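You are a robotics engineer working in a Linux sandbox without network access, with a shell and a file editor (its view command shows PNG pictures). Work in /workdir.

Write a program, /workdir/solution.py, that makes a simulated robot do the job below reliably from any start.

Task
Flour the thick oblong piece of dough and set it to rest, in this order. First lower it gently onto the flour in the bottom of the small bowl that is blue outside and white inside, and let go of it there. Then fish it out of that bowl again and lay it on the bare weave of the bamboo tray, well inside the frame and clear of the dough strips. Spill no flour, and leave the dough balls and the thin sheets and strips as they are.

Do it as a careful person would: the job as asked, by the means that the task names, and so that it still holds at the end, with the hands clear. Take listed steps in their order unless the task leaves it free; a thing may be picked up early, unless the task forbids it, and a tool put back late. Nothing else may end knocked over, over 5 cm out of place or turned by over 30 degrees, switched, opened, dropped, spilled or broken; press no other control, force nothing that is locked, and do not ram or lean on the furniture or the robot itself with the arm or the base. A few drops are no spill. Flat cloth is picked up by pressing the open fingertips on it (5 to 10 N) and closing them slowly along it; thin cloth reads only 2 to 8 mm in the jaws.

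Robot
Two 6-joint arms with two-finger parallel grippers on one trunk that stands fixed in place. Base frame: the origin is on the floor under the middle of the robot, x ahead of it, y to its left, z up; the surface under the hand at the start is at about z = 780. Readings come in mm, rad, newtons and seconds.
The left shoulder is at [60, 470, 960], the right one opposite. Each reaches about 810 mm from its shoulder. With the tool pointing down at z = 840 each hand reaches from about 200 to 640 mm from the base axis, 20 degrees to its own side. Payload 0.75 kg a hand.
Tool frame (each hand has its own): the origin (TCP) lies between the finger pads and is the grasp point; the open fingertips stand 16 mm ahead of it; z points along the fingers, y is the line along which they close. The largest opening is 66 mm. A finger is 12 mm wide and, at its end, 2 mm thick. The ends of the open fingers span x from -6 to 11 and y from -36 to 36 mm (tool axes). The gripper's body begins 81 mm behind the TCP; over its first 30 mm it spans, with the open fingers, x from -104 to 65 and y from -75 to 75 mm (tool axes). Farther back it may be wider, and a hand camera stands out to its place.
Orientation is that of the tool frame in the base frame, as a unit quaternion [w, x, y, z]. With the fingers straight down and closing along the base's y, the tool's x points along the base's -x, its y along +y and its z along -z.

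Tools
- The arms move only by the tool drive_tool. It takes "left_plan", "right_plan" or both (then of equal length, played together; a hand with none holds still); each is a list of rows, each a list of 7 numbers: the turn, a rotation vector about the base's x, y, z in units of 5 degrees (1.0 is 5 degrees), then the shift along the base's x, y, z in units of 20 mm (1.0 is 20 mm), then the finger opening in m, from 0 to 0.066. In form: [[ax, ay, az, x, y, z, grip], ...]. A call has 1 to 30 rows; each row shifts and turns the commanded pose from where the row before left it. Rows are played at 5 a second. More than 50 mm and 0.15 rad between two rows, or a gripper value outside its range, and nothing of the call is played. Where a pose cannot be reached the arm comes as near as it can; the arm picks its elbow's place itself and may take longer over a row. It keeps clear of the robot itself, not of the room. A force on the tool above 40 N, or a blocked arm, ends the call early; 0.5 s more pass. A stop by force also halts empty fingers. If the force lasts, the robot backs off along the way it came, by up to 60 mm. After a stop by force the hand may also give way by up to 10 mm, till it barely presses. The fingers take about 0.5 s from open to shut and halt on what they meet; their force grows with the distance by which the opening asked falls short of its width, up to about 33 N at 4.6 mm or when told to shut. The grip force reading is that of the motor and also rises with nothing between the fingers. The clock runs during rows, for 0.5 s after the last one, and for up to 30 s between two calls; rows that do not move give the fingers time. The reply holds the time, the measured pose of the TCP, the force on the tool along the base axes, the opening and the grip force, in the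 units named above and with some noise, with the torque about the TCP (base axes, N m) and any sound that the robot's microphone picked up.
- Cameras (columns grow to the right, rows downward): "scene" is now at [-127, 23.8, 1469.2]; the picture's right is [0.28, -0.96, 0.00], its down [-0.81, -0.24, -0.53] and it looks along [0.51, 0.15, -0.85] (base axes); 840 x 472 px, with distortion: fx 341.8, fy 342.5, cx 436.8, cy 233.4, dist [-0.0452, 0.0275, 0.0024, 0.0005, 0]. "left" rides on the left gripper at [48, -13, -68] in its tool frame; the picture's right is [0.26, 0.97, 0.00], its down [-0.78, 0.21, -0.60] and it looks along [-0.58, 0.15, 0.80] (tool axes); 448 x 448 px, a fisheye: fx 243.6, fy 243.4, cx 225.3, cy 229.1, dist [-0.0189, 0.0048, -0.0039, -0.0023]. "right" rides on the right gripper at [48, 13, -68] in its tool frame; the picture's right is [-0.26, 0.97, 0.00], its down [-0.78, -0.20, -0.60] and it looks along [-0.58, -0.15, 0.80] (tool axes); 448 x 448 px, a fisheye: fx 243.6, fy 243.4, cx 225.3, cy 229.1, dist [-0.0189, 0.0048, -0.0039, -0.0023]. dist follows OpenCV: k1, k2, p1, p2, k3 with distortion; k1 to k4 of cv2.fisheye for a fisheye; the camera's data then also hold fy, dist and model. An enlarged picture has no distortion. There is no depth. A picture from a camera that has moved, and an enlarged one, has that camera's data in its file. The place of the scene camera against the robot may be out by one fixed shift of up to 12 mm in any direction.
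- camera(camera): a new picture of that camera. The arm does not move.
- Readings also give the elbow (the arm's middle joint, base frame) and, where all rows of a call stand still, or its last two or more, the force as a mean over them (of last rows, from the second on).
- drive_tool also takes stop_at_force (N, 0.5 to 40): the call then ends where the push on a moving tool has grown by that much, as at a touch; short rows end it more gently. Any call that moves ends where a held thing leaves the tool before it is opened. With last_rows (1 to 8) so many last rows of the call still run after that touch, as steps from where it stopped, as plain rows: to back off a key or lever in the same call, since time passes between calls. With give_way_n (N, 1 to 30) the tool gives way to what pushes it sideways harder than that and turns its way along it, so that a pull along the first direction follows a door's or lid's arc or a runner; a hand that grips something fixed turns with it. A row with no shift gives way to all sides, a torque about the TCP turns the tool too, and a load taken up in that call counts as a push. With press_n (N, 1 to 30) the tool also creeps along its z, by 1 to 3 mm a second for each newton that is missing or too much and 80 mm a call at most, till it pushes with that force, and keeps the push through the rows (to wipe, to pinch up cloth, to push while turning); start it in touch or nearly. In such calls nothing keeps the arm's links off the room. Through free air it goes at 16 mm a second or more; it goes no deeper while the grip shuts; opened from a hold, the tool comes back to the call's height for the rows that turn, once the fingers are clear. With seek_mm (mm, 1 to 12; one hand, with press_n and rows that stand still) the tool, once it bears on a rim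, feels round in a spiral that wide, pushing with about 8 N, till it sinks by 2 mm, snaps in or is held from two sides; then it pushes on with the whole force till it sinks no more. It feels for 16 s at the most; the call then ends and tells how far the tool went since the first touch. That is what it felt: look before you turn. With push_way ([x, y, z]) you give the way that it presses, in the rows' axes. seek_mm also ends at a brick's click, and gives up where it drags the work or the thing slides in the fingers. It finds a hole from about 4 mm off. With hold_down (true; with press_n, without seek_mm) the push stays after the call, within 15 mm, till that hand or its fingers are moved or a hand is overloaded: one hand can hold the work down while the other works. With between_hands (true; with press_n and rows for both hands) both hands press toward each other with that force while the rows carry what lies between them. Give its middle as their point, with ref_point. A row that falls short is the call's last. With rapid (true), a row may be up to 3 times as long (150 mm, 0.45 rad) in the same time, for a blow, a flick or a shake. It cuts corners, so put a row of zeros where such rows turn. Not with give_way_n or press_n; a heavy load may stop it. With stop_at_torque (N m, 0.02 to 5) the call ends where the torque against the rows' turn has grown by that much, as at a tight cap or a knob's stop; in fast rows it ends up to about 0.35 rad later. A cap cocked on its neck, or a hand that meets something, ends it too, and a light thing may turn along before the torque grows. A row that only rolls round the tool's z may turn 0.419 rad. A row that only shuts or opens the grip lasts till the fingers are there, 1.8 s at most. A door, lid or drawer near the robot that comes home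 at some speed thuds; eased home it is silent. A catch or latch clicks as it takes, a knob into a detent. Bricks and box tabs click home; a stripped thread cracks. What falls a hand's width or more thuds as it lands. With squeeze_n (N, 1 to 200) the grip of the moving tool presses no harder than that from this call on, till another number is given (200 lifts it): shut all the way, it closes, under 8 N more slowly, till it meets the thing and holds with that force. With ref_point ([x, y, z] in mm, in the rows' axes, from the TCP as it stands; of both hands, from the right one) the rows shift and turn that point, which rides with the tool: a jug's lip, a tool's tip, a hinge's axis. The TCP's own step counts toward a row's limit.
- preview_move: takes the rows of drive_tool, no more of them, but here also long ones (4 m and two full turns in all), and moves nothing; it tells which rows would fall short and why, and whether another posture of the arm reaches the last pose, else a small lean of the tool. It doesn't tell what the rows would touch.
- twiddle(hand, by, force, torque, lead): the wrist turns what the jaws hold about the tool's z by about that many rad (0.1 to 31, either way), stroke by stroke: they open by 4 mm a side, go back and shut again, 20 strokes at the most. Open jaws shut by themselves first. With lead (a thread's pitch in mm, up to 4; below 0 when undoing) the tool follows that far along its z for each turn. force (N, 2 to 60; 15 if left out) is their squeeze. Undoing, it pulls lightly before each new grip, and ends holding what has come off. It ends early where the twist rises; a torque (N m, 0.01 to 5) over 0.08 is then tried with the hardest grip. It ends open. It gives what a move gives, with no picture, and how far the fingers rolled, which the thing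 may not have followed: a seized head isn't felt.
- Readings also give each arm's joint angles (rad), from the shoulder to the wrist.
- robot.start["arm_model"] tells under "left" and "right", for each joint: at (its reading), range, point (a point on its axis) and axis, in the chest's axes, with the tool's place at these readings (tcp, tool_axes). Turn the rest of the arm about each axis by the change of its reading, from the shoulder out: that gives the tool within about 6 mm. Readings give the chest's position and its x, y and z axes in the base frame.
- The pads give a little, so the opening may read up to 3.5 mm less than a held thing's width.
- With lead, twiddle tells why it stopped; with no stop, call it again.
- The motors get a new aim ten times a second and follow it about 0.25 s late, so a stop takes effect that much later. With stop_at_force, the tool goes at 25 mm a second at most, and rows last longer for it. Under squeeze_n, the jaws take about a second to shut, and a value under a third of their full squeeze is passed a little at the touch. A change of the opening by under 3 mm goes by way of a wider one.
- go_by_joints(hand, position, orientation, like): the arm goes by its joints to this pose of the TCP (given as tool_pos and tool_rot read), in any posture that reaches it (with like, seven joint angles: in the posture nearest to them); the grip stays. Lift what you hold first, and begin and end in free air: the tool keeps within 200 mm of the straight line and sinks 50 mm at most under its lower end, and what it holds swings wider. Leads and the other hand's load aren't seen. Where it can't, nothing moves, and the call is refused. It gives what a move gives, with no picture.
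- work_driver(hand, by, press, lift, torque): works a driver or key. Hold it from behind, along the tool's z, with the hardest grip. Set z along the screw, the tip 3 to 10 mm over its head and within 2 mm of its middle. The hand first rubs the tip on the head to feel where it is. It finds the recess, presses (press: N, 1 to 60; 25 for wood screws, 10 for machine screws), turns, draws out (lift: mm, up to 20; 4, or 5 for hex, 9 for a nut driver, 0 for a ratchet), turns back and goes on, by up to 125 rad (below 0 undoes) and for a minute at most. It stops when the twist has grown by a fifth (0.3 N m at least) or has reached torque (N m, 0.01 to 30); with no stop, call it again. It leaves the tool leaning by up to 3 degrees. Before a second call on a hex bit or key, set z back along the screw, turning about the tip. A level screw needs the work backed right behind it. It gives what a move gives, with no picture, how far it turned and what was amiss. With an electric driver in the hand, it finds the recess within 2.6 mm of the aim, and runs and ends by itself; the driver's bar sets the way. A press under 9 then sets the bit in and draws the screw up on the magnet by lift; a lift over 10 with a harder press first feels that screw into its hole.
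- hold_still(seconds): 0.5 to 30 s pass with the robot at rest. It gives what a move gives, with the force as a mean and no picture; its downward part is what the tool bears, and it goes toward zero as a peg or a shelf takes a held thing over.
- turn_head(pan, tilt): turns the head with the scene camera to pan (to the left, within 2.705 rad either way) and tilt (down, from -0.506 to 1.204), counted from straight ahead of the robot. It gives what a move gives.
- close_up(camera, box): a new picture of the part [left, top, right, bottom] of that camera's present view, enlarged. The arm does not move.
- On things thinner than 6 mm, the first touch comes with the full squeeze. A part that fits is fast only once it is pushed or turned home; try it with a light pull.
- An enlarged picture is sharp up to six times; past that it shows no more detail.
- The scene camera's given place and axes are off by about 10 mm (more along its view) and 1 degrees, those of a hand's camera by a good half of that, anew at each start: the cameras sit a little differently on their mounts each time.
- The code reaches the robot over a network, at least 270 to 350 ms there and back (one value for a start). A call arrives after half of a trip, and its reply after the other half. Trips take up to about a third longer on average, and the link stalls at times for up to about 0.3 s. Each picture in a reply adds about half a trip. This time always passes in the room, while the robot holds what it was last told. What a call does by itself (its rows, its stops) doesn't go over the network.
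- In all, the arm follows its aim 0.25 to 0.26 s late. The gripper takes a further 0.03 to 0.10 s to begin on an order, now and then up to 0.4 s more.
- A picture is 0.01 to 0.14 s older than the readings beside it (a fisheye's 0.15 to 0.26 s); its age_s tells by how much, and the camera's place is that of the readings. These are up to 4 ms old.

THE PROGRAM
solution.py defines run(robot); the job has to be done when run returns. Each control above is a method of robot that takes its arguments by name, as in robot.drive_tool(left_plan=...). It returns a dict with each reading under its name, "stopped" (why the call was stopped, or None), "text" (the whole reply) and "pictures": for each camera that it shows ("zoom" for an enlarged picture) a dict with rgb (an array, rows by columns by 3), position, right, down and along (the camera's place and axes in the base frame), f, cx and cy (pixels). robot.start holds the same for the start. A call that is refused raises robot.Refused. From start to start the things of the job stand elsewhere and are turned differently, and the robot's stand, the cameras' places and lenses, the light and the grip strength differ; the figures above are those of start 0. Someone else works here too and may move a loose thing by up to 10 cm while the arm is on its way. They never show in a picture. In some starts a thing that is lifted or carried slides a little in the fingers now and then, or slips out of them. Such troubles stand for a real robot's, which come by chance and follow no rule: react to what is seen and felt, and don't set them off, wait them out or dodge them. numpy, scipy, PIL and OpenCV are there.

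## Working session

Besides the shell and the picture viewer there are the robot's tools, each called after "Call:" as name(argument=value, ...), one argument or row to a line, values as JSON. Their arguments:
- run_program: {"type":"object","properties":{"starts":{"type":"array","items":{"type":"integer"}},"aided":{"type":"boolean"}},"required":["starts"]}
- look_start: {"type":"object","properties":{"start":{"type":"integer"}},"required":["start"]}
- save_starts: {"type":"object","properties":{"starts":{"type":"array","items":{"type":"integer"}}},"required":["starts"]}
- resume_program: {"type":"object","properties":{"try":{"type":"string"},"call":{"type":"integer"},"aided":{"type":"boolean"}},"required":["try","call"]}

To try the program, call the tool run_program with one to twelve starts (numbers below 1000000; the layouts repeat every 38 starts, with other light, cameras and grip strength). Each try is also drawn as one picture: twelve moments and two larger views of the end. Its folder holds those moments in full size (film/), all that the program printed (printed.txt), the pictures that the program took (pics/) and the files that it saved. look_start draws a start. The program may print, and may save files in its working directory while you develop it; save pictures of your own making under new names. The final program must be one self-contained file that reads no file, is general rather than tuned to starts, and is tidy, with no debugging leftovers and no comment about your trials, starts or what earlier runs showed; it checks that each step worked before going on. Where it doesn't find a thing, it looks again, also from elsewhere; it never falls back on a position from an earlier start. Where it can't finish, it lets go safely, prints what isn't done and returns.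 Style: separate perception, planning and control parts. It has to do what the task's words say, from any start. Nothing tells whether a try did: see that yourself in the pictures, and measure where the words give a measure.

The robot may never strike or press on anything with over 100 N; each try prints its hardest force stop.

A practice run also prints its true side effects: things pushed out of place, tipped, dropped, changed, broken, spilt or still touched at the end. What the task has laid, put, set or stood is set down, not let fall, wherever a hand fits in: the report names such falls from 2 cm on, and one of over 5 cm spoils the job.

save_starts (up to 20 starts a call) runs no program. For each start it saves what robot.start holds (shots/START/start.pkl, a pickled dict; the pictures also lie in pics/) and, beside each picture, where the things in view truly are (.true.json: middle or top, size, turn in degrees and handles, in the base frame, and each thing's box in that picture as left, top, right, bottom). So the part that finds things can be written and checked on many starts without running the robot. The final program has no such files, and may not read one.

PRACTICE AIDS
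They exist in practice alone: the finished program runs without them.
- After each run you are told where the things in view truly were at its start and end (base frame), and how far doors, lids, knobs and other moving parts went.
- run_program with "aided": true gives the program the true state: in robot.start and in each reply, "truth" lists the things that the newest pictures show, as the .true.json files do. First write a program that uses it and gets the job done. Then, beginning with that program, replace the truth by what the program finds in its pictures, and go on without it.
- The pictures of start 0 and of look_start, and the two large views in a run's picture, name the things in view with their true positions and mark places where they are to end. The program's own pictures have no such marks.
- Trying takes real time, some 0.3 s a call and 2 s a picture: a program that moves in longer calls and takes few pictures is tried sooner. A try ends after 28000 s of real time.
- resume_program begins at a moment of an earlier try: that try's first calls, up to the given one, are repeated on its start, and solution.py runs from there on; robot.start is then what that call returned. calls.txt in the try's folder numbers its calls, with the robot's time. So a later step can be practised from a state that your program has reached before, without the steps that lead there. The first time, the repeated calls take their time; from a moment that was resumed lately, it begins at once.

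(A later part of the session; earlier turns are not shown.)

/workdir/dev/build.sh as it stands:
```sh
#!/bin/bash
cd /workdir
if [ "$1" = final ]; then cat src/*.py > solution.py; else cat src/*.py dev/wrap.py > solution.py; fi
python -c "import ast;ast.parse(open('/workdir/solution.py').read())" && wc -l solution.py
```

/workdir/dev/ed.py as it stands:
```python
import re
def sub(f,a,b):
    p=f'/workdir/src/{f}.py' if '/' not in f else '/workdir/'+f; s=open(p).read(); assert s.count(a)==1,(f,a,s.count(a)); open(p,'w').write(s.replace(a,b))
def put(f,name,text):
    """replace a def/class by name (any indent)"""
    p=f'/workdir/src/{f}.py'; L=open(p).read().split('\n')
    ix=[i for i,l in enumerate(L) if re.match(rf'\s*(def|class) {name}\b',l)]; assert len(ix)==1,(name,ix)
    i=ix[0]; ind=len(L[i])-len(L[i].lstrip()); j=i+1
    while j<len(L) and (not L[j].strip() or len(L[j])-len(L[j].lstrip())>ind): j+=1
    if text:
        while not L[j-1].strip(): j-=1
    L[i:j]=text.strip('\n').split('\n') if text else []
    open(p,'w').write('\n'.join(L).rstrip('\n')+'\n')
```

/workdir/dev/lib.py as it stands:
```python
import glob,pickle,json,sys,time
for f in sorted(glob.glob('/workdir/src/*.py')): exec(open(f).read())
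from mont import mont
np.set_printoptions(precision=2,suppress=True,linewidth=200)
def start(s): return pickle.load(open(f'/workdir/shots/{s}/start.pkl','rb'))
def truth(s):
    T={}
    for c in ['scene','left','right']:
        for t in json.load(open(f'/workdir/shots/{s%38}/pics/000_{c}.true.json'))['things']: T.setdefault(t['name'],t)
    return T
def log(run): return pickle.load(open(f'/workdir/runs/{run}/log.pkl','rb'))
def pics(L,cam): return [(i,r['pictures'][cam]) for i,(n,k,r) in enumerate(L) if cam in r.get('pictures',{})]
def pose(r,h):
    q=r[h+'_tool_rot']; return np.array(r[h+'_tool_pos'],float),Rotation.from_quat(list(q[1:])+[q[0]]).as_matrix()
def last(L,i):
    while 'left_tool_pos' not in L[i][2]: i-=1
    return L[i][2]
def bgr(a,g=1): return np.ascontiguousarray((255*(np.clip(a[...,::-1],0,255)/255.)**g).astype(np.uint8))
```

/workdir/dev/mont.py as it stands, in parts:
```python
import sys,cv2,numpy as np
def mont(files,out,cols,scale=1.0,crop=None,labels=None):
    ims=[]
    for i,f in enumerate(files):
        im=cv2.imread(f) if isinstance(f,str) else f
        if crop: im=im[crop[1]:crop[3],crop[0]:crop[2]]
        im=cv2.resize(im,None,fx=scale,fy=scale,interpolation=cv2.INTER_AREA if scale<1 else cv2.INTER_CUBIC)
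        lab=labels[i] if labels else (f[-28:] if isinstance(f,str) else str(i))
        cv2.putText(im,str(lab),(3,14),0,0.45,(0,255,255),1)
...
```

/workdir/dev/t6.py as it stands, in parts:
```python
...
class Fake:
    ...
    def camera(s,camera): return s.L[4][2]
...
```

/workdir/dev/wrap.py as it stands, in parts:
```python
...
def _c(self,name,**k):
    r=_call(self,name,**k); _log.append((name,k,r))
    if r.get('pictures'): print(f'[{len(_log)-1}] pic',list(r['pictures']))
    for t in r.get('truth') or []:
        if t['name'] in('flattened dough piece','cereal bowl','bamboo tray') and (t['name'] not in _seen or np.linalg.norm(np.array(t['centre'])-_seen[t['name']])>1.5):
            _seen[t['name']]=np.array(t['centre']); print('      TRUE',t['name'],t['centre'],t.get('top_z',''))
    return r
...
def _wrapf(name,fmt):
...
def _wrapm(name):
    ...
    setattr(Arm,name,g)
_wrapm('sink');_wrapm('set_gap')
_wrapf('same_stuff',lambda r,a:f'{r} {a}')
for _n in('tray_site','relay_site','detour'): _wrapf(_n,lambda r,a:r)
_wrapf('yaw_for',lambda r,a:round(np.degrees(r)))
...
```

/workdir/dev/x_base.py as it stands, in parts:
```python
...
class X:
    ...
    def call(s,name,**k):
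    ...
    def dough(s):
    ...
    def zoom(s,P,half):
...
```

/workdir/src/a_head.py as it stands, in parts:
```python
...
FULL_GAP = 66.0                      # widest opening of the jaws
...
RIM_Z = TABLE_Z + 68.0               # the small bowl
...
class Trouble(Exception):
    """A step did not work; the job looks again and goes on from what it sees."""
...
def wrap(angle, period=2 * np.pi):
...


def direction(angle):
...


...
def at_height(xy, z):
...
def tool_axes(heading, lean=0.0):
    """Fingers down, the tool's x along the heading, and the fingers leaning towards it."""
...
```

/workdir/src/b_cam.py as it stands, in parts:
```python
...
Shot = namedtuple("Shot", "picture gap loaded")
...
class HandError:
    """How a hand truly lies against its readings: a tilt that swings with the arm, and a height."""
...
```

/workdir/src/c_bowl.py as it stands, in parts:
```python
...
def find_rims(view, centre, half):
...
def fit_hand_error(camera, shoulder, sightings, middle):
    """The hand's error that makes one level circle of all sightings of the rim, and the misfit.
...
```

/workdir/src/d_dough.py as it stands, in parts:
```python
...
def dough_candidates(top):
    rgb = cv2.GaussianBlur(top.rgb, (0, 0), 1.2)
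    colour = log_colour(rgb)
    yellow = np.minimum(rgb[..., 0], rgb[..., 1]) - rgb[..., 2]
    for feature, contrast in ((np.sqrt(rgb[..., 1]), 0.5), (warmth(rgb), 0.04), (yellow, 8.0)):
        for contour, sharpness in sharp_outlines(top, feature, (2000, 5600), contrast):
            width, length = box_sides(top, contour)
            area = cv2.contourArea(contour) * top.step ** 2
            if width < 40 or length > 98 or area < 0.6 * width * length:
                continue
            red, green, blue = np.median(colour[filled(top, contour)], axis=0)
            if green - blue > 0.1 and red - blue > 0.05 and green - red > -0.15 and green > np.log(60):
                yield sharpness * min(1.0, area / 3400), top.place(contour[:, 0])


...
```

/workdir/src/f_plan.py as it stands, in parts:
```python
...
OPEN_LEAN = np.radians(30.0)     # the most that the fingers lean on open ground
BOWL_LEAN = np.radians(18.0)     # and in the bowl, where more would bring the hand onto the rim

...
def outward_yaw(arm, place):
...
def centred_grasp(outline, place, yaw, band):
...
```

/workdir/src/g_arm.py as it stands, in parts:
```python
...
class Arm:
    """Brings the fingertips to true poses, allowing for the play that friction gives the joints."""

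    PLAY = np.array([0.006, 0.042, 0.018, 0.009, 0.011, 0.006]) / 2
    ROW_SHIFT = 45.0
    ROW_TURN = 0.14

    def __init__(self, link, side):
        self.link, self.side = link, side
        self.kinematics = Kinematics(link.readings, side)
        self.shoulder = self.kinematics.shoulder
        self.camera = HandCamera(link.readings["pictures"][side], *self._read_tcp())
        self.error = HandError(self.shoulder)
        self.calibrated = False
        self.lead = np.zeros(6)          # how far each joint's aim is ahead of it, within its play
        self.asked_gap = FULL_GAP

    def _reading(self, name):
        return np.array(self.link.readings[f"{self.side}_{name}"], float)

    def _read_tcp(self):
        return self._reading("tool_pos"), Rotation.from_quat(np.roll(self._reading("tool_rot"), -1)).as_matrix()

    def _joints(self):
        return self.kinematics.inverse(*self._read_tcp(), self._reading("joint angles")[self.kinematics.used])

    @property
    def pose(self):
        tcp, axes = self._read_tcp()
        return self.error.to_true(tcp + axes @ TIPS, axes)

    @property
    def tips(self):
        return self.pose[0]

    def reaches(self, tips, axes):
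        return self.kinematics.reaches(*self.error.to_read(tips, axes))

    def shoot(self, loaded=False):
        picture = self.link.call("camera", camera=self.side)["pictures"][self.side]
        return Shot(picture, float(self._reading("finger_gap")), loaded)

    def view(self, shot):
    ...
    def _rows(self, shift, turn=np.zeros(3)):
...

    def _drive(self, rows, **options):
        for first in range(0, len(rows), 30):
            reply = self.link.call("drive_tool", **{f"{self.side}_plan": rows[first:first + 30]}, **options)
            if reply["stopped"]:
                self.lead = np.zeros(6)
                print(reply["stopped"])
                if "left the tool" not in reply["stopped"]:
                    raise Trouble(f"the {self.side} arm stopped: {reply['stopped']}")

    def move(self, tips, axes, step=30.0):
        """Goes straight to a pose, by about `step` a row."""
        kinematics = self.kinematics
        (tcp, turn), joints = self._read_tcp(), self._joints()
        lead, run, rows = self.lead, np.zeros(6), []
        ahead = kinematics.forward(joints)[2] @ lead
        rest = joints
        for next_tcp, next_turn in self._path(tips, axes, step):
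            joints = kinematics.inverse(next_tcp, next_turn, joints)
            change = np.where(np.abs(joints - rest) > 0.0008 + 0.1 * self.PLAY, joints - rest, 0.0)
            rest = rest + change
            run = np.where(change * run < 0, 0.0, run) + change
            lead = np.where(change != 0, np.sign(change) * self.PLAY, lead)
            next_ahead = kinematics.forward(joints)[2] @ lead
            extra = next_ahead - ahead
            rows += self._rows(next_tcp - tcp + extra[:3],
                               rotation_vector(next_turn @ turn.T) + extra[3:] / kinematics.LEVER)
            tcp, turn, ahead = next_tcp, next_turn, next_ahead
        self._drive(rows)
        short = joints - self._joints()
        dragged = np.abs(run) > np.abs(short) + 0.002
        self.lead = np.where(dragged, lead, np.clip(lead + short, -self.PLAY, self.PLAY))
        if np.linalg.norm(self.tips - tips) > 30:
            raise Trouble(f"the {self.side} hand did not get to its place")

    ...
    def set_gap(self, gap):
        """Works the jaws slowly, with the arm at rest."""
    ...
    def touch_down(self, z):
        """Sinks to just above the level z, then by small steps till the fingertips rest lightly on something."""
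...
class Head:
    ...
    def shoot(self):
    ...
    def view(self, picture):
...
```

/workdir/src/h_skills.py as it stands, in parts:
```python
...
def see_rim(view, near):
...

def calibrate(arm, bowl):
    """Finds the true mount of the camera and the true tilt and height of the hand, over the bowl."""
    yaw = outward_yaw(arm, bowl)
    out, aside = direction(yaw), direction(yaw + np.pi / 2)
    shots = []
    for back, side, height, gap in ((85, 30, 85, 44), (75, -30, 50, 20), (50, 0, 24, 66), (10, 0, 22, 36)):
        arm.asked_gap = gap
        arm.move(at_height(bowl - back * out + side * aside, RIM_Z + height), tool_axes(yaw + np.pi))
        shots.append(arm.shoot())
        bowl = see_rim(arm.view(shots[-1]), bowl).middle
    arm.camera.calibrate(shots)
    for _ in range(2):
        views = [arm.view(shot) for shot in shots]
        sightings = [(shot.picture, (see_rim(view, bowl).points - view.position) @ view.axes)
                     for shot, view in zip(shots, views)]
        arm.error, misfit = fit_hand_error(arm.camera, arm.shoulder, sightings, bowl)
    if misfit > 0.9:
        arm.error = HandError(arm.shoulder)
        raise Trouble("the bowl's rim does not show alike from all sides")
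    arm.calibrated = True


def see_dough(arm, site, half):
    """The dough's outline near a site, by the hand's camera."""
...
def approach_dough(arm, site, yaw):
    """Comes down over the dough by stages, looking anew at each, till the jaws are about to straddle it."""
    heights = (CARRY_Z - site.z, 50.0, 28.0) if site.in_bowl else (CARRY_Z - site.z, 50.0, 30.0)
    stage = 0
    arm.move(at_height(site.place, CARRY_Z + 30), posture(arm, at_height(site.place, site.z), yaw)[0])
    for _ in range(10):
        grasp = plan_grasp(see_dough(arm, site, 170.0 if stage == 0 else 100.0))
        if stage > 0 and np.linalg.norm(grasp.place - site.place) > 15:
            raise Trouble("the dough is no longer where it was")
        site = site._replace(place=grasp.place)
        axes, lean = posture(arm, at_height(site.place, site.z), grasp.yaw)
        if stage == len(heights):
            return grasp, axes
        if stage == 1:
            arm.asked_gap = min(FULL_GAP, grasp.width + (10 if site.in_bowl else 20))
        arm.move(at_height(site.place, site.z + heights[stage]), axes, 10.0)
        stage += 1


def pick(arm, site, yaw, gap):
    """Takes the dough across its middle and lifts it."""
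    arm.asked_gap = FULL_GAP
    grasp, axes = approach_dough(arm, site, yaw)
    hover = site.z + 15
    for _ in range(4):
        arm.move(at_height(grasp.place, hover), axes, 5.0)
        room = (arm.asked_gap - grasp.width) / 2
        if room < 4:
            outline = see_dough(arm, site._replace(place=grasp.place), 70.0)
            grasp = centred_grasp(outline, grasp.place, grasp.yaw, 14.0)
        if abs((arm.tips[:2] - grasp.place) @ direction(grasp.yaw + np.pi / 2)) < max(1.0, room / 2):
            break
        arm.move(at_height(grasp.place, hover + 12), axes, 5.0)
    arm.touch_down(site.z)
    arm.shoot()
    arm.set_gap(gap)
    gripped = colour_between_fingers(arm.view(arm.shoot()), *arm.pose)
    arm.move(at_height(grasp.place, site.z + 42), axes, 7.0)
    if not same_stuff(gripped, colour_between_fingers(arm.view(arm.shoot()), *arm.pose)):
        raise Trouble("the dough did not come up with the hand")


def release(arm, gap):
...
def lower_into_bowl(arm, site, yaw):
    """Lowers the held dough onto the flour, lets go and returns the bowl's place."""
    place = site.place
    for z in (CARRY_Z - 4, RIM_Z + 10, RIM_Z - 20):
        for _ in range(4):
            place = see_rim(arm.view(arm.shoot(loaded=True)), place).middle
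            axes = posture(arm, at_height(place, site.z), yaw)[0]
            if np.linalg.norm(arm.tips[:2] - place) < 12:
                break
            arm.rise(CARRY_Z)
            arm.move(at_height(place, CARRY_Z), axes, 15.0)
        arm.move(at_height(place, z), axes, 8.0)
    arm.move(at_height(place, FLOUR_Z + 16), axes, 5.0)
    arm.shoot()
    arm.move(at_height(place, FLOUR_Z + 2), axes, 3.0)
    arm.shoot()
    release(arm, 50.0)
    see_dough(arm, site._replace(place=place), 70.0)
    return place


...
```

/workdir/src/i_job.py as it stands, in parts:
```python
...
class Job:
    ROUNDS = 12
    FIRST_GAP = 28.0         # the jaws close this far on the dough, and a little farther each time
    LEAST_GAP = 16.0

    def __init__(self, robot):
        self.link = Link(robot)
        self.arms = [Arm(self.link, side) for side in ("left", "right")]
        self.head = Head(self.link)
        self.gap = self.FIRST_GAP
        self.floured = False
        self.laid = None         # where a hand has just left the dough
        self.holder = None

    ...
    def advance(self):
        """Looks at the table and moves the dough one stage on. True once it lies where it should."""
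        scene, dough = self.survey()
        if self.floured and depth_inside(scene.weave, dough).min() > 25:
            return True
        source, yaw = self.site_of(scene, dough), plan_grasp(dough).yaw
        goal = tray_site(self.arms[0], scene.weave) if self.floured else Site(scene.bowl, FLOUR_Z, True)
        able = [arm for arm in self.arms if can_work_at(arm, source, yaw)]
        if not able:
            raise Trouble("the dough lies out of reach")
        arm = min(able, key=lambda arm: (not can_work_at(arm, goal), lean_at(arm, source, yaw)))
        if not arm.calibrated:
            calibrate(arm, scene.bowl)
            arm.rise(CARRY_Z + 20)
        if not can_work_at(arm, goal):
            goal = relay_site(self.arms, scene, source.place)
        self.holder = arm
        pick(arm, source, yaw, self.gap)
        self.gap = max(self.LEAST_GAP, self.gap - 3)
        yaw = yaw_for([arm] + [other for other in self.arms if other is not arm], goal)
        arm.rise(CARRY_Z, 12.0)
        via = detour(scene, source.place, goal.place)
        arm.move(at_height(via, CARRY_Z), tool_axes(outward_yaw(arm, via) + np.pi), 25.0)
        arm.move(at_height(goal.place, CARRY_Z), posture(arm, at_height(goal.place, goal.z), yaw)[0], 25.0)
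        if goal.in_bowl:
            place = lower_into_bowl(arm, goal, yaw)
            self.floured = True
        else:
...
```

View /tmp/m.png

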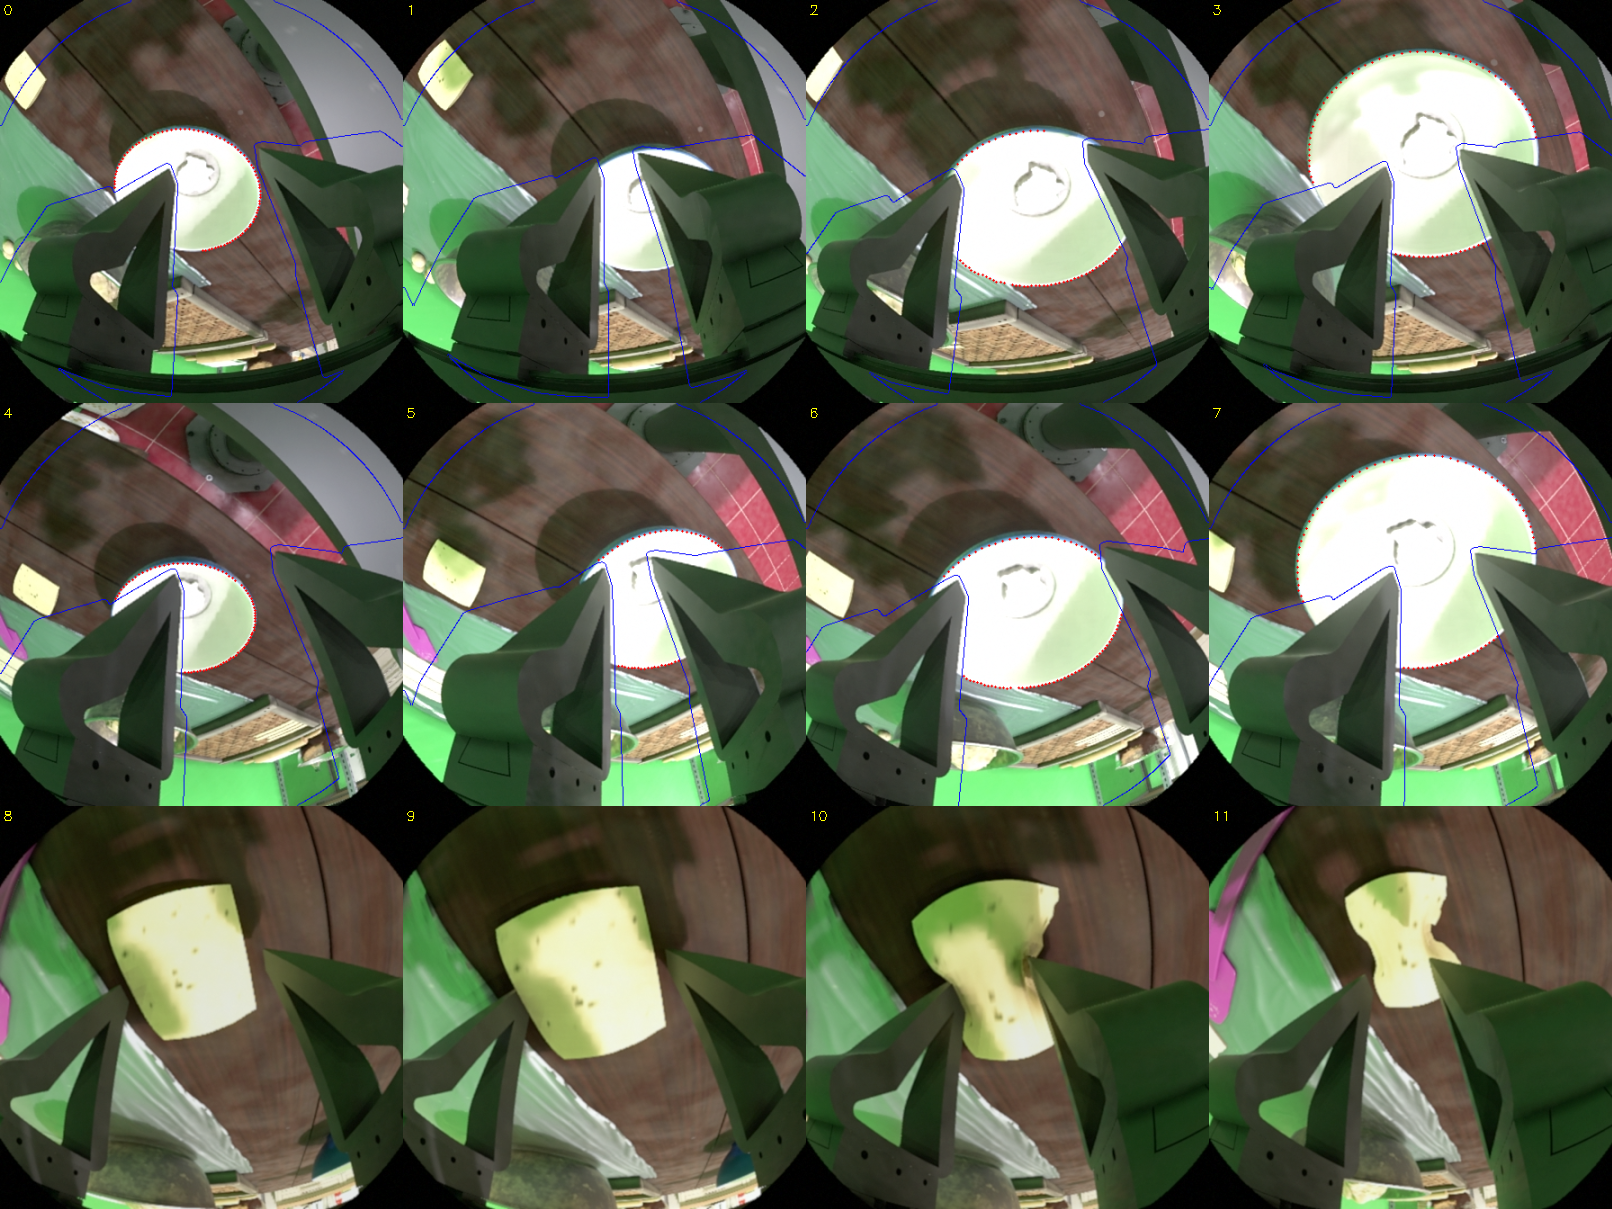

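```bash
cd /workdir; cat > dev/x7.py <<'E'

def main(x):
    def d(rows,**k):
        r=x.call('drive_tool',right_plan=[[0,0,0,a/20,b/20,c/20,g/1000] for a,b,c,g in rows],**k); print(r['right_tool_pos'],r['right_force'],r['right_finger_gap'],r['right_finger_force'])
    def pic(z): x.call('camera',camera='right'); x.zoom([465,-200,z],45); x.dough()
    x.call('camera',camera='scene')
    G=GAP
    d([(0,0,0,float(g)) for g in np.linspace(62,G,11)]); pic(795)
    d([(0,0,10,G)]*6); pic(830)
    d([(-20,20,0,G)]*3+[(20,-20,0,G)]*3); x.call('hold_still',seconds=8); pic(830)
    d([(0,0,-10,G)]*5+[(0,0,-4,G)]*2); d([(0,0,0,g) for g in(25,32,40,50,60)]); d([(0,0,12,60)]*6); pic(790)
    x.call('turn_head',pan=0,tilt=-0.5)
    print('\n'*3000)
E
(cat dev/x_base.py; echo GAP=19.; cat dev/x7.py) > solution.py
```

```text
(no output)
```

Call:
resume_program(
  try="013_start8",
  call=33,
  aided=true,
)

```text
start 8: the program ran to its end; ended at 81 s after 17 calls; force stops 0; side effects: none; picture: runs/014_start8/film.png
truly, at the start (base frame, mm): flattened dough piece middle [477.0, -215.0, 784.0]; cereal bowl middle [326.0, 125.0, 814.0], turned -133.0 degrees; bamboo tray middle [780.0, 423.0, 796.0], turned -90.0 degrees; floury dough bowl middle [658.0, 58.0, 827.0], turned -90.0 degrees; dough lump middle [666.0, 74.0, 827.0]; purple spatula middle [572.0, -296.0, 784.0], turned -151.0 degrees
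truly, at the end (base frame, mm): flattened dough piece middle [439.0, -222.0, 785.0]; cereal bowl middle [326.0, 125.0, 814.0], turned -133.0 degrees; bamboo tray middle [780.0, 423.0, 796.0], turned -90.0 degrees; purple spatula middle [572.0, -296.0, 784.0], turned -151.0 degrees; dough sheet middle [726.0, -285.0, 782.0]; floury dough bowl middle [658.0, 58.0, 827.0], turned -90.0 degrees; dough sheet middle [790.0, -285.0, 782.0]; dough lump middle [666.0, 74.0, 827.0]; dough sheet middle [854.0, -276.0, 782.0]
truly, parts that move: pasta machine crank turns from 0 (shut) to 360 (open) degrees: -0 at the start, -0 to -0 on the way, -0 at the end; right wide noodle roller turns from 0 (shut) to 360 (open) degrees: 0 at the start, 0 to 0 on the way, 0 at the end; plain roller turns from 0 (shut) to 360 (open) degrees: -0 at the start, -0 to -0 on the way, -0 at the end; right fine noodle roller turns from 0 (shut) to 360 (open) degrees: 0 at the start, 0 to 0 on the way, 0 at the end; thickness dial turns from 0 (shut) to 270 (open) degrees: 45 at the start, 45 to 45 on the way, 45 at the end
```

```bash
cd /workdir; grep -v '^$' runs/014_start8/printed.txt | grep -v 'stopped  \['; cd dev; cat > sq.py <<'E'
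from lib import *
ims=[];lab=[]
for r in sys.argv[3:]:
    L=log(r.replace('s','_start'))
    for i,(n,k,rr) in enumerate(L):
        for c,p in rr.get('pictures',{}).items():
            if c!='scene' and i>0:
                im=bgr(p['rgb'],0.8)
                if c=='zoom': im=im[13:461,196:644]
                ims.append(im); lab.append(f"{r} {i}")
mont(ims,'/tmp/m.png',int(sys.argv[1]),float(sys.argv[2]),labels=lab)
E
python sq.py 4 0.7 014s8
```

```text
[472.1, -215.2, 796.5] [-0.5, -0.3, 7.8] 21.7 0.6
    dough [470.0, -215.0, 788.0] 802.0 [[495, -182, 787], [447, -179, 784], [444, -250, 782], [490, -252, 786]]
[464.6, -218.2, 833.4] [7.8, 4.9, -6.0] 18.6 0.1
    dough [462.0, -220.0, 787.0] 801.0 [[488, -187, 787], [440, -183, 784], [436, -254, 782], [482, -257, 786]]
[466.5, -214.3, 849.4] [-12.8, -8.2, -0.9] 18.6 0.1
    dough [462.0, -220.0, 787.0] 801.0 [[488, -187, 787], [440, -183, 784], [436, -254, 782], [482, -257, 786]]
[471.7, -212.4, 801.4] [1.9, 1.1, 9.2] 18.7 0.2
[471.8, -212.8, 801.1] [3.7, 2.7, 1.3] 59.8 0.0
[464.9, -217.4, 845.2] [0.0, -0.4, -9.4] 60.2 0.1
    dough [439.0, -222.0, 785.0] 794.0 [[463, -260, 787], [463, -186, 788], [413, -182, 782], [417, -265, 782]]
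```

View /tmp/m.png

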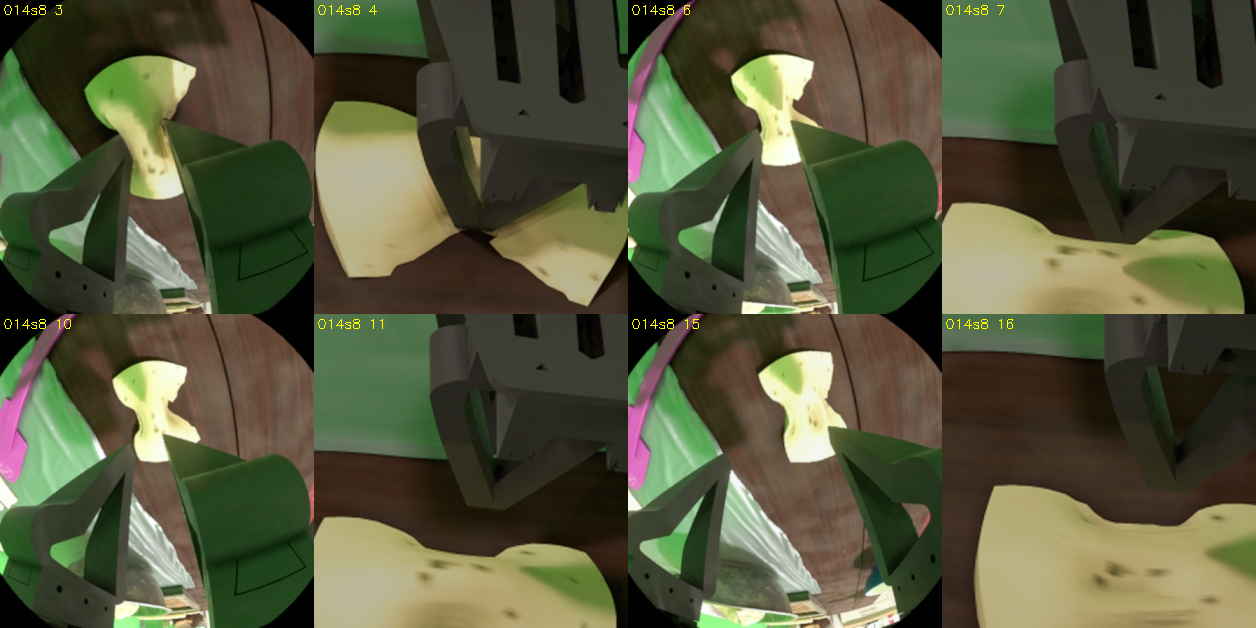

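```bash
cd /workdir; cat > dev/x7.py <<'E'

def main(x):
    def d(rows,**k):
        r=x.call('drive_tool',right_plan=[[0,0,0,a/20,b/20,c/20,g/1000] for a,b,c,g in rows],**k); print(r['right_tool_pos'],r['right_force'],r['right_finger_gap'],r['right_finger_force'])
    def pic(z): x.call('camera',camera='right'); x.zoom([465,-200,z],55); x.dough()
    x.call('camera',camera='scene')
    G=0
    d([(0,0,0,float(g)) for g in np.linspace(62,30,9)]); d([(0,0,0,0)],squeeze_n=SQ); d([(0,0,0,0)]*3); pic(795)
    d([(0,0,4,G)]); d([(0,0,4,G)]); d([(0,0,4,G)]);
    d([(0,0,8,G)]*6); pic(830)
    d([(-20,20,0,G)]*3+[(20,-20,0,G)]*3); x.call('hold_still',seconds=8); d([(0,0,0,0)]); pic(830)
    d([(0,0,-10,G)]*5+[(0,0,-5,G)]*2); d([(0,0,0,g) for g in(25,32,40,50,60)],squeeze_n=200); d([(0,0,12,60)]*6); pic(790)
    print('\n'*3000)
E
(cat dev/x_base.py; echo SQ=2.5; cat dev/x7.py) > solution.py
```

```text
(no output)
```

Call:
resume_program(
  try="013_start8",
  call=33,
  aided=true,
)

```text
start 8: the program ran to its end; ended at 85 s after 22 calls; force stops 0; side effects: none; picture: runs/015_start8/film.png
truly, at the start (base frame, mm): flattened dough piece middle [477.0, -215.0, 784.0]; cereal bowl middle [326.0, 125.0, 814.0], turned -133.0 degrees; bamboo tray middle [780.0, 423.0, 796.0], turned -90.0 degrees; floury dough bowl middle [658.0, 58.0, 827.0], turned -90.0 degrees; dough lump middle [666.0, 74.0, 827.0]; purple spatula middle [572.0, -296.0, 784.0], turned -151.0 degrees
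truly, at the end (base frame, mm): flattened dough piece middle [473.0, -213.0, 788.0]; cereal bowl middle [326.0, 125.0, 814.0], turned -133.0 degrees; bamboo tray middle [780.0, 423.0, 796.0], turned -90.0 degrees; purple spatula middle [572.0, -296.0, 784.0], turned -151.0 degrees; dough sheet middle [726.0, -285.0, 782.0]; pasta machine crank middle [553.0, -495.0, 871.0], turned to -0.0 degrees (shut 0.0, open 360.0); floury dough bowl middle [658.0, 58.0, 827.0], turned -90.0 degrees; dough sheet middle [790.0, -285.0, 782.0]; dough lump middle [666.0, 74.0, 827.0]; plain roller middle [616.0, -548.0, 880.0], turned to -0.0 degrees (shut 0.0, open 360.0); dough sheet middle [854.0, -276.0, 782.0]; thickness dial middle [718.0, -536.0, 880.0], turned to 45.0 degrees (shut 0.0, open 270.0); right wide noodle roller middle [612.0, -616.0, 887.0], turned to 0.0 degrees (shut 0.0, open 360.0)
truly, parts that move: pasta machine crank turns from 0 (shut) to 360 (open) degrees: -0 at the start, -0 to -0 on the way, -0 at the end; plain roller turns from 0 (shut) to 360 (open) degrees: -0 at the start, -0 to -0 on the way, -0 at the end; thickness dial turns from 0 (shut) to 270 (open) degrees: 45 at the start, 45 to 45 on the way, 45 at the end; right wide noodle roller turns from 0 (shut) to 360 (open) degrees: 0 at the start, 0 to 0 on the way, 0 at the end
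```

```bash
cd /workdir; grep -v '^$' runs/015_start8/printed.txt | grep -v 'stopped  \['; cd dev; python sq.py 4 0.7 015s8
```

```text
2 drive_tool t 52.3 stopped stopped in row 9 (right hand): the held thing left the tool; the comma []
[472.3, -215.4, 796.6] [4.6, 2.8, 0.7] 32.3 0.3
[472.3, -215.3, 796.6] [4.2, 2.2, 1.0] 19.2 1.7
[472.4, -215.5, 796.6] [4.2, 2.9, 0.7] 13.6 2.2
    dough [471.0, -215.0, 788.0] 803.0 [[496, -182, 787], [450, -178, 783], [445, -250, 782], [492, -252, 786]]
[471.8, -216.1, 796.7] [5.6, 4.0, -2.6] 8.8 2.2
[470.9, -216.4, 796.6] [4.3, 2.8, -4.7] 5.8 3.8
[469.0, -217.4, 797.0] [4.7, 2.4, -7.7] 5.8 3.4
[469.6, -217.2, 840.3] [0.5, 0.5, -9.1] 5.7 3.4
    dough [469.0, -217.0, 831.0] 853.0 [[494, -182, 826], [446, -180, 825], [444, -253, 825], [490, -253, 828]]
[471.5, -214.3, 857.5] [-12.9, -7.5, -1.1] 5.7 2.9
[472.8, -214.5, 859.1] [-5.8, -3.4, -0.3] 5.6 3.0
    dough [472.0, -214.0, 849.0] 870.0 [[497, -180, 845], [449, -178, 842], [447, -250, 841], [494, -250, 845]]
[475.1, -213.1, 804.9] [1.4, 1.7, 5.2] 5.6 2.7
[474.6, -213.6, 804.7] [-4.4, -4.8, -0.9] 59.7 0.1
[469.8, -216.8, 852.4] [0.5, -0.4, -8.6] 59.7 0.1
    dough [473.0, -213.0, 788.0] 808.0 [[499, -178, 787], [452, -173, 783], [448, -251, 782], [495, -250, 786]]
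```

View /tmp/m.png

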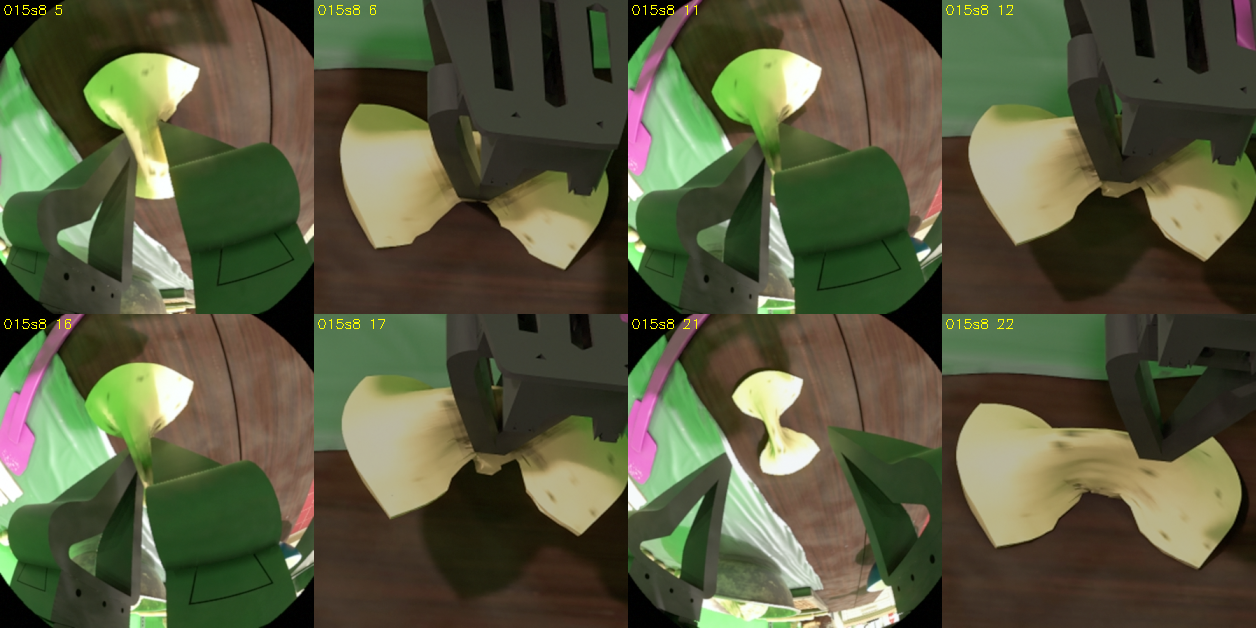

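```bash
cd /workdir/dev; cat > t8.py <<'E'
from lib import *
np.set_printoptions(precision=1)
for s in (2,8,28):
    L=log(f'013_start{s}'); 
    class K: readings=L[0][2]
    a=Arm(K,'right'); b=np.array(truth(s)['cereal bowl']['centre'][:2]); P=pics(L,'right')[1:5]
    a.camera.error=P[0][1]['dbg']['mount']; a.error=HandError(a.shoulder,{2:[-3.9,-.3,6.2,0]}.get(s,P[0][1]['dbg']['err']))
    for i,p in P:
        v=a.view(Shot(p,p['dbg']['gap'],False)); r=next(find_rims(v,b,110),None)
        if r: print(s,i,r.middle-b,np.linalg.norm(r.points[:,:2]-r.middle,axis=1).mean().round(1),np.linalg.norm(r.points[:,:2]-r.middle,axis=1).std().round(2),(L[i-1][2]['dbg']['l1']/Arm.PLAY))
L=log('013_start8')
for i,(n,k,r) in enumerate(L):
    d=r.get('dbg')
    if d: print(i,'need',((d['qg']-d['q0'])*1000).round().astype(int),'l0',(d['l0']/Arm.PLAY),'l1',(d['l1']/Arm.PLAY),'short',((d['qg']-d['q1'])*1000).round().astype(int))
E
python t8.py
```

```text
2 7 [-0.  -1.9] 73.7 0.39 [ 1.  1. -1. -1.  1. -1.]
2 11 [ 1.3 -2.4] 73.1 0.49 [ 1.  1. -1. -1.  1.  1.]
2 13 [-0.1 -1.2] 73.5 0.32 [ 1.   1.  -1.   0.6  1.   1. ]
8 7 [2.1 0.8] 74.1 0.3 [ 1.  1. -1. -1.  1. -1.]
8 9 [1.4 0.7] 74.3 0.33 [-1.  1. -1.  1.  1. -1.]
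8 11 [1.8 1.1] 74.1 0.29 [ 1.  1. -1. -1. -1.  1.]
8 13 [2.2 1.7] 73.9 0.27 [ 1.   0.8 -0.7 -0.8 -1.   1. ]
28 7 [10.5 -5.8] 73.9 0.51 [ 1.  1. -1. -1.  1. -1.]
28 9 [ 7.7 -5.2] 74.3 0.6 [-1.  1. -1. -1. -1. -1.]
28 11 [ 7.1 -3.9] 73.6 0.79 [ 1.  1. -1. -1. -1.  1.]
28 13 [ 8.2 -4.8] 73.7 0.33 [-1.   1.  -1.  -0.9  1.  -1. ]
1 need [-1034  -330   350     2   -30 -1034] l0 [0. 0. 0. 0. 0. 0.] l1 [-1.  1. -1. -1. -1. -1.] short [  2  -7  -1 -17 -10   7]
2 need [-1343 -1096  1429    -2  -349 -1342] l0 [0. 0. 0. 0. 0. 0.] l1 [-1.  1.  1. -1. -1. -1.] short [ 21 -11  40 -29 -49  27]
6 need [ 1605  1179 -1291   -30    39   441] l0 [-1.  1.  1. -1. -1. -1.] l1 [ 1.  1. -1. -1.  1. -1.] short [ -3  15 -48  21  35  -8]
8 need [-135   46   10   21   -1 -140] l0 [ 1.  1. -1. -1.  1. -1.] l1 [-1.  1. -1.  1.  1. -1.] short [ -2  16 -15  -6  14  -3]
10 need [ 52  93 -75  -6 -67  51] l0 [-1.  1. -1.  1.  1. -1.] l1 [ 1.  1. -1. -1. -1.  1.] short [  3 -10   9  -1 -10   7]
12 need [   4    6    5   -1 -206    9] l0 [ 1.  1. -1. -1. -1.  1.] l1 [ 1.   0.8 -0.7 -0.8 -1.   1. ] short [ 0 -4  2  1 -6  3]
14 need [  0 -48   3   0  15   0] l0 [ 1.   0.8 -0.7 -0.8 -1.   1. ] l1 [ 0.8 -1.   0.8  0.4  1.   0.8] short [ -1 -20  17   5   0  -1]
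15 need [-558 -428  698   13   25 -967] l0 [ 0.8 -1.   0.8  0.4  1.   0.8] l1 [-1. -1.  1. -1.  1. -1.] short [ 15   6  38 -51 -49  14]
17 need [ -15   29  102  -51 -136  -17] l0 [-1. -1.  1. -1.  1. -1.] l1 [-1.  1.  1. -1. -1. -1.] short [  0  11 -14   0  11   9]
19 need [   0   67   45    1 -104   78] l0 [-1.  1.  1. -1. -1. -1.] l1 [-0.5  1.   1.  -0.4 -1.   1. ] short [ 1  1 -2  3 -7 -1]
21 need [  2  30  18   3 -56   0] l0 [-0.5  1.   1.  -0.4 -1.   1. ] l1 [ 0.9  1.   1.  -0.  -1.  -0. ] short [ 0  0  0 -5  5 -3]
23 need [  0  25   9  -5 -30  -3] l0 [ 0.9  1.   1.  -0.  -1.  -0. ] l1 [ 0.4  1.  -0.  -1.  -1.  -1. ] short [-2  6 -9 -2  7 -1]
25 need [ -2 -14 -18  -2  36  -1] l0 [ 0.4  1.  -0.  -1.  -1.  -1. ] l1 [-0.8 -1.  -1.  -0.6  1.  -0.8] short [  1  -7   6   2 -12   1]
26 need [  1  13  15   2 -40   0] l0 [-0.8 -1.  -1.  -0.6  1.  -0.8] l1 [-0.4  1.   1.   1.  -1.  -1. ] short [ 1  3 -9  2  2 -1]
37 need [  4 -68 -41   4 115   2] l0 [-0.4  1.   1.   1.  -1.  -1. ] l1 [-0.4 -1.  -1.   0.2  1.   0.3] short [ -4 -12  19  -4 -16  -2]
```

```bash
cd /workdir/dev && python - <<'E'
from ed import *
put('h_skills','calibrate','''
def calibrate(arm, bowl):
    """Finds the true mount of the camera and the true tilt and height of the hand, over the bowl."""
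    yaw = outward_yaw(arm, bowl)
    out, aside = direction(yaw), direction(yaw + np.pi / 2)
    shots = []
    for back, side, height, gap in ((50, 30, 85, 44), (40, -25, 45, 22), (45, 0, 26, 66), (15, 0, 22, 36)):
        arm.asked_gap = gap
        arm.move(at_height(bowl - back * out + side * aside, RIM_Z + height), tool_axes(yaw + np.pi))
        shots.append(arm.shoot())
        bowl = see_rim(arm.view(shots[-1]), bowl).middle
    arm.camera.calibrate(shots)
    for _ in range(2):
        views = [arm.view(shot) for shot in shots]
        sightings = [(shot.picture, (see_rim(view, bowl).points - view.position) @ view.axes)
                     for shot, view in zip(shots, views)]
        arm.error, misfit = fit_hand_error(arm.camera, arm.shoulder, sightings, bowl)
    if misfit > 1.8:
        arm.error = HandError(arm.shoulder)
        raise Trouble("the bowl's rim does not show alike from all sides")
    arm.calibrated = True
''')
put('g_arm','_drive','''
    def _drive(self, rows, **options):
        """Plays the rows. False if they were cut short with nothing amiss."""
        for first in range(0, len(rows), 30):
            stop = self.link.call("drive_tool", **{f"{self.side}_plan": rows[first:first + 30]}, **options)["stopped"]
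            if stop:
                self.lead = np.zeros(6)
            if self.holding and self.gap < self.EMPTY_GAP:
                self.holding = False
                raise Trouble(f"the dough slipped out of the {self.side} hand")
            if stop and "left the tool" not in stop:
                raise Trouble(f"the {self.side} arm {stop}")
            if stop:
                return False
        return True
''')
sub('g_arm','''        self._drive(rows)
        short = joints''','''        if not self._drive(rows):
            return False
        short = joints''')
sub('g_arm','''        if np.linalg.norm(self.tips - tips) > 30:
''','''        return True

    def move(self, tips, axes, step=30.0):
        """Goes straight to a pose, by about `step` a row."""
        if not any(self._go(tips, axes, step) for _ in range(3)) or np.linalg.norm(self.tips - tips) > 30:
''')
sub('g_arm','''    def move(self, tips, axes, step=30.0):
        """Goes straight to a pose, by about `step` a row."""
        kinematics''','''    def _go(self, tips, axes, step):
        kinematics''')
put('g_arm','set_gap','''
    def _work_jaws(self, gap):
        rows = []
        for self.asked_gap in np.linspace(self.gap, gap, max(1, int(abs(gap - self.gap) / 4.5)) + 1)[1:]:
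            rows += self._rows(np.zeros(3))
        return self._drive(rows, squeeze_n=self.SLIDING_SQUEEZE)

    def grip(self):
        """Slides the fingers together slowly, then holds lightly."""
        any(self.gap < 18 or self._work_jaws(14.0) for _ in range(4))
        self.asked_gap = 0.0
        self._drive(self._rows(np.zeros(3)) * 2, squeeze_n=self.HOLDING_SQUEEZE)
        self.holding = True

    def let_go(self, gap):
        self.holding = False
        any(self._work_jaws(gap) for _ in range(3))
''')
sub('g_arm','''    ROW_TURN = 0.14
''','''    ROW_TURN = 0.14
    SLIDING_SQUEEZE = 25.0
    HOLDING_SQUEEZE = 5.0
    EMPTY_GAP = 2.0          # jaws that read less hold nothing
''')
sub('g_arm','''        self.asked_gap = FULL_GAP
''','''        self.asked_gap = FULL_GAP
        self.holding = False
''')
sub('g_arm','''    def reaches(self''','''    @property
    def gap(self):
        return float(np.clip(self._reading("finger_gap"), 0.0, FULL_GAP))

    def reaches(self''')
sub('g_arm','float(self._reading("finger_gap")), loaded','self.gap, loaded')
put('d_dough','colour_between_fingers','');put('d_dough','same_stuff','')
sub('dev/wrap.py',"_wrapf('same_stuff',lambda r,a:f'{r} {a}')\n","")
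sub('dev/wrap.py',"_wrapm('set_gap')","_wrapm('grip');_wrapm('let_go')")
sub('dev/wrap.py',"    if r.get('pictures'):","    if r.get('stopped'): print('   STOP',r['stopped'][:90])\n    if 'ound' in r.get('text','') or 'thud' in r.get('text',''): print('   SOUND',[l for l in r['text'].split('\\n') if 'ound' in l or 'thud' in l])\n    if r.get('pictures'):")
put('h_skills','pick','''
def pick(arm, site, yaw):
    """Takes the dough across its middle and lifts it."""
    arm.asked_gap = FULL_GAP
    grasp, axes = approach_dough(arm, site, yaw)
    hover = site.z + 15
    for _ in range(3):
        arm.move(at_height(grasp.place, hover), axes, 5.0)
        room = (arm.asked_gap - grasp.width) / 2
        if room < 4:
            outline = see_dough(arm, site._replace(place=grasp.place), 70.0)
            grasp = centred_grasp(outline, grasp.place, grasp.yaw, 14.0)
        if abs((arm.tips[:2] - grasp.place) @ direction(grasp.yaw + np.pi / 2)) < max(1.6, room / 2):
            break
        arm.move(at_height(grasp.place, hover + 15), axes, 5.0)
    arm.touch_down(site.z)
    arm.shoot()
    arm.grip()
    arm.shoot()
    arm.move(at_height(grasp.place, site.z + 42), axes, 7.0)
    arm.shoot()
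''')
sub('h_skills','arm.set_gap(gap)\n    arm.link','arm.let_go(gap)\n    arm.link')
sub('h_skills','release(arm, 50.0)','release(arm, 42.0)')
sub('h_skills','grasp.width + (10 if site.in_bowl else 20)','max(38.0, grasp.width + 10) if site.in_bowl else FULL_GAP')
sub('i_job','''        pick(arm, source, yaw, self.gap)
        self.gap = max(self.LEAST_GAP, self.gap - 3)
''','''        pick(arm, source, yaw)
''')
sub('i_job','''    FIRST_GAP = 28.0         # the jaws close this far on the dough, and a little farther each time
    LEAST_GAP = 16.0
''','')
sub('i_job','''        self.gap = self.FIRST_GAP
''','')
sub('f_plan','np.radians(18.0)','np.radians(20.0)')
sub('d_dough','area < 0.6 * width * length','area < 0.5 * width * length')
sub('d_dough','area / 3400','area / 3000')
E
./build.sh
```

```text
1126 solution.py
```

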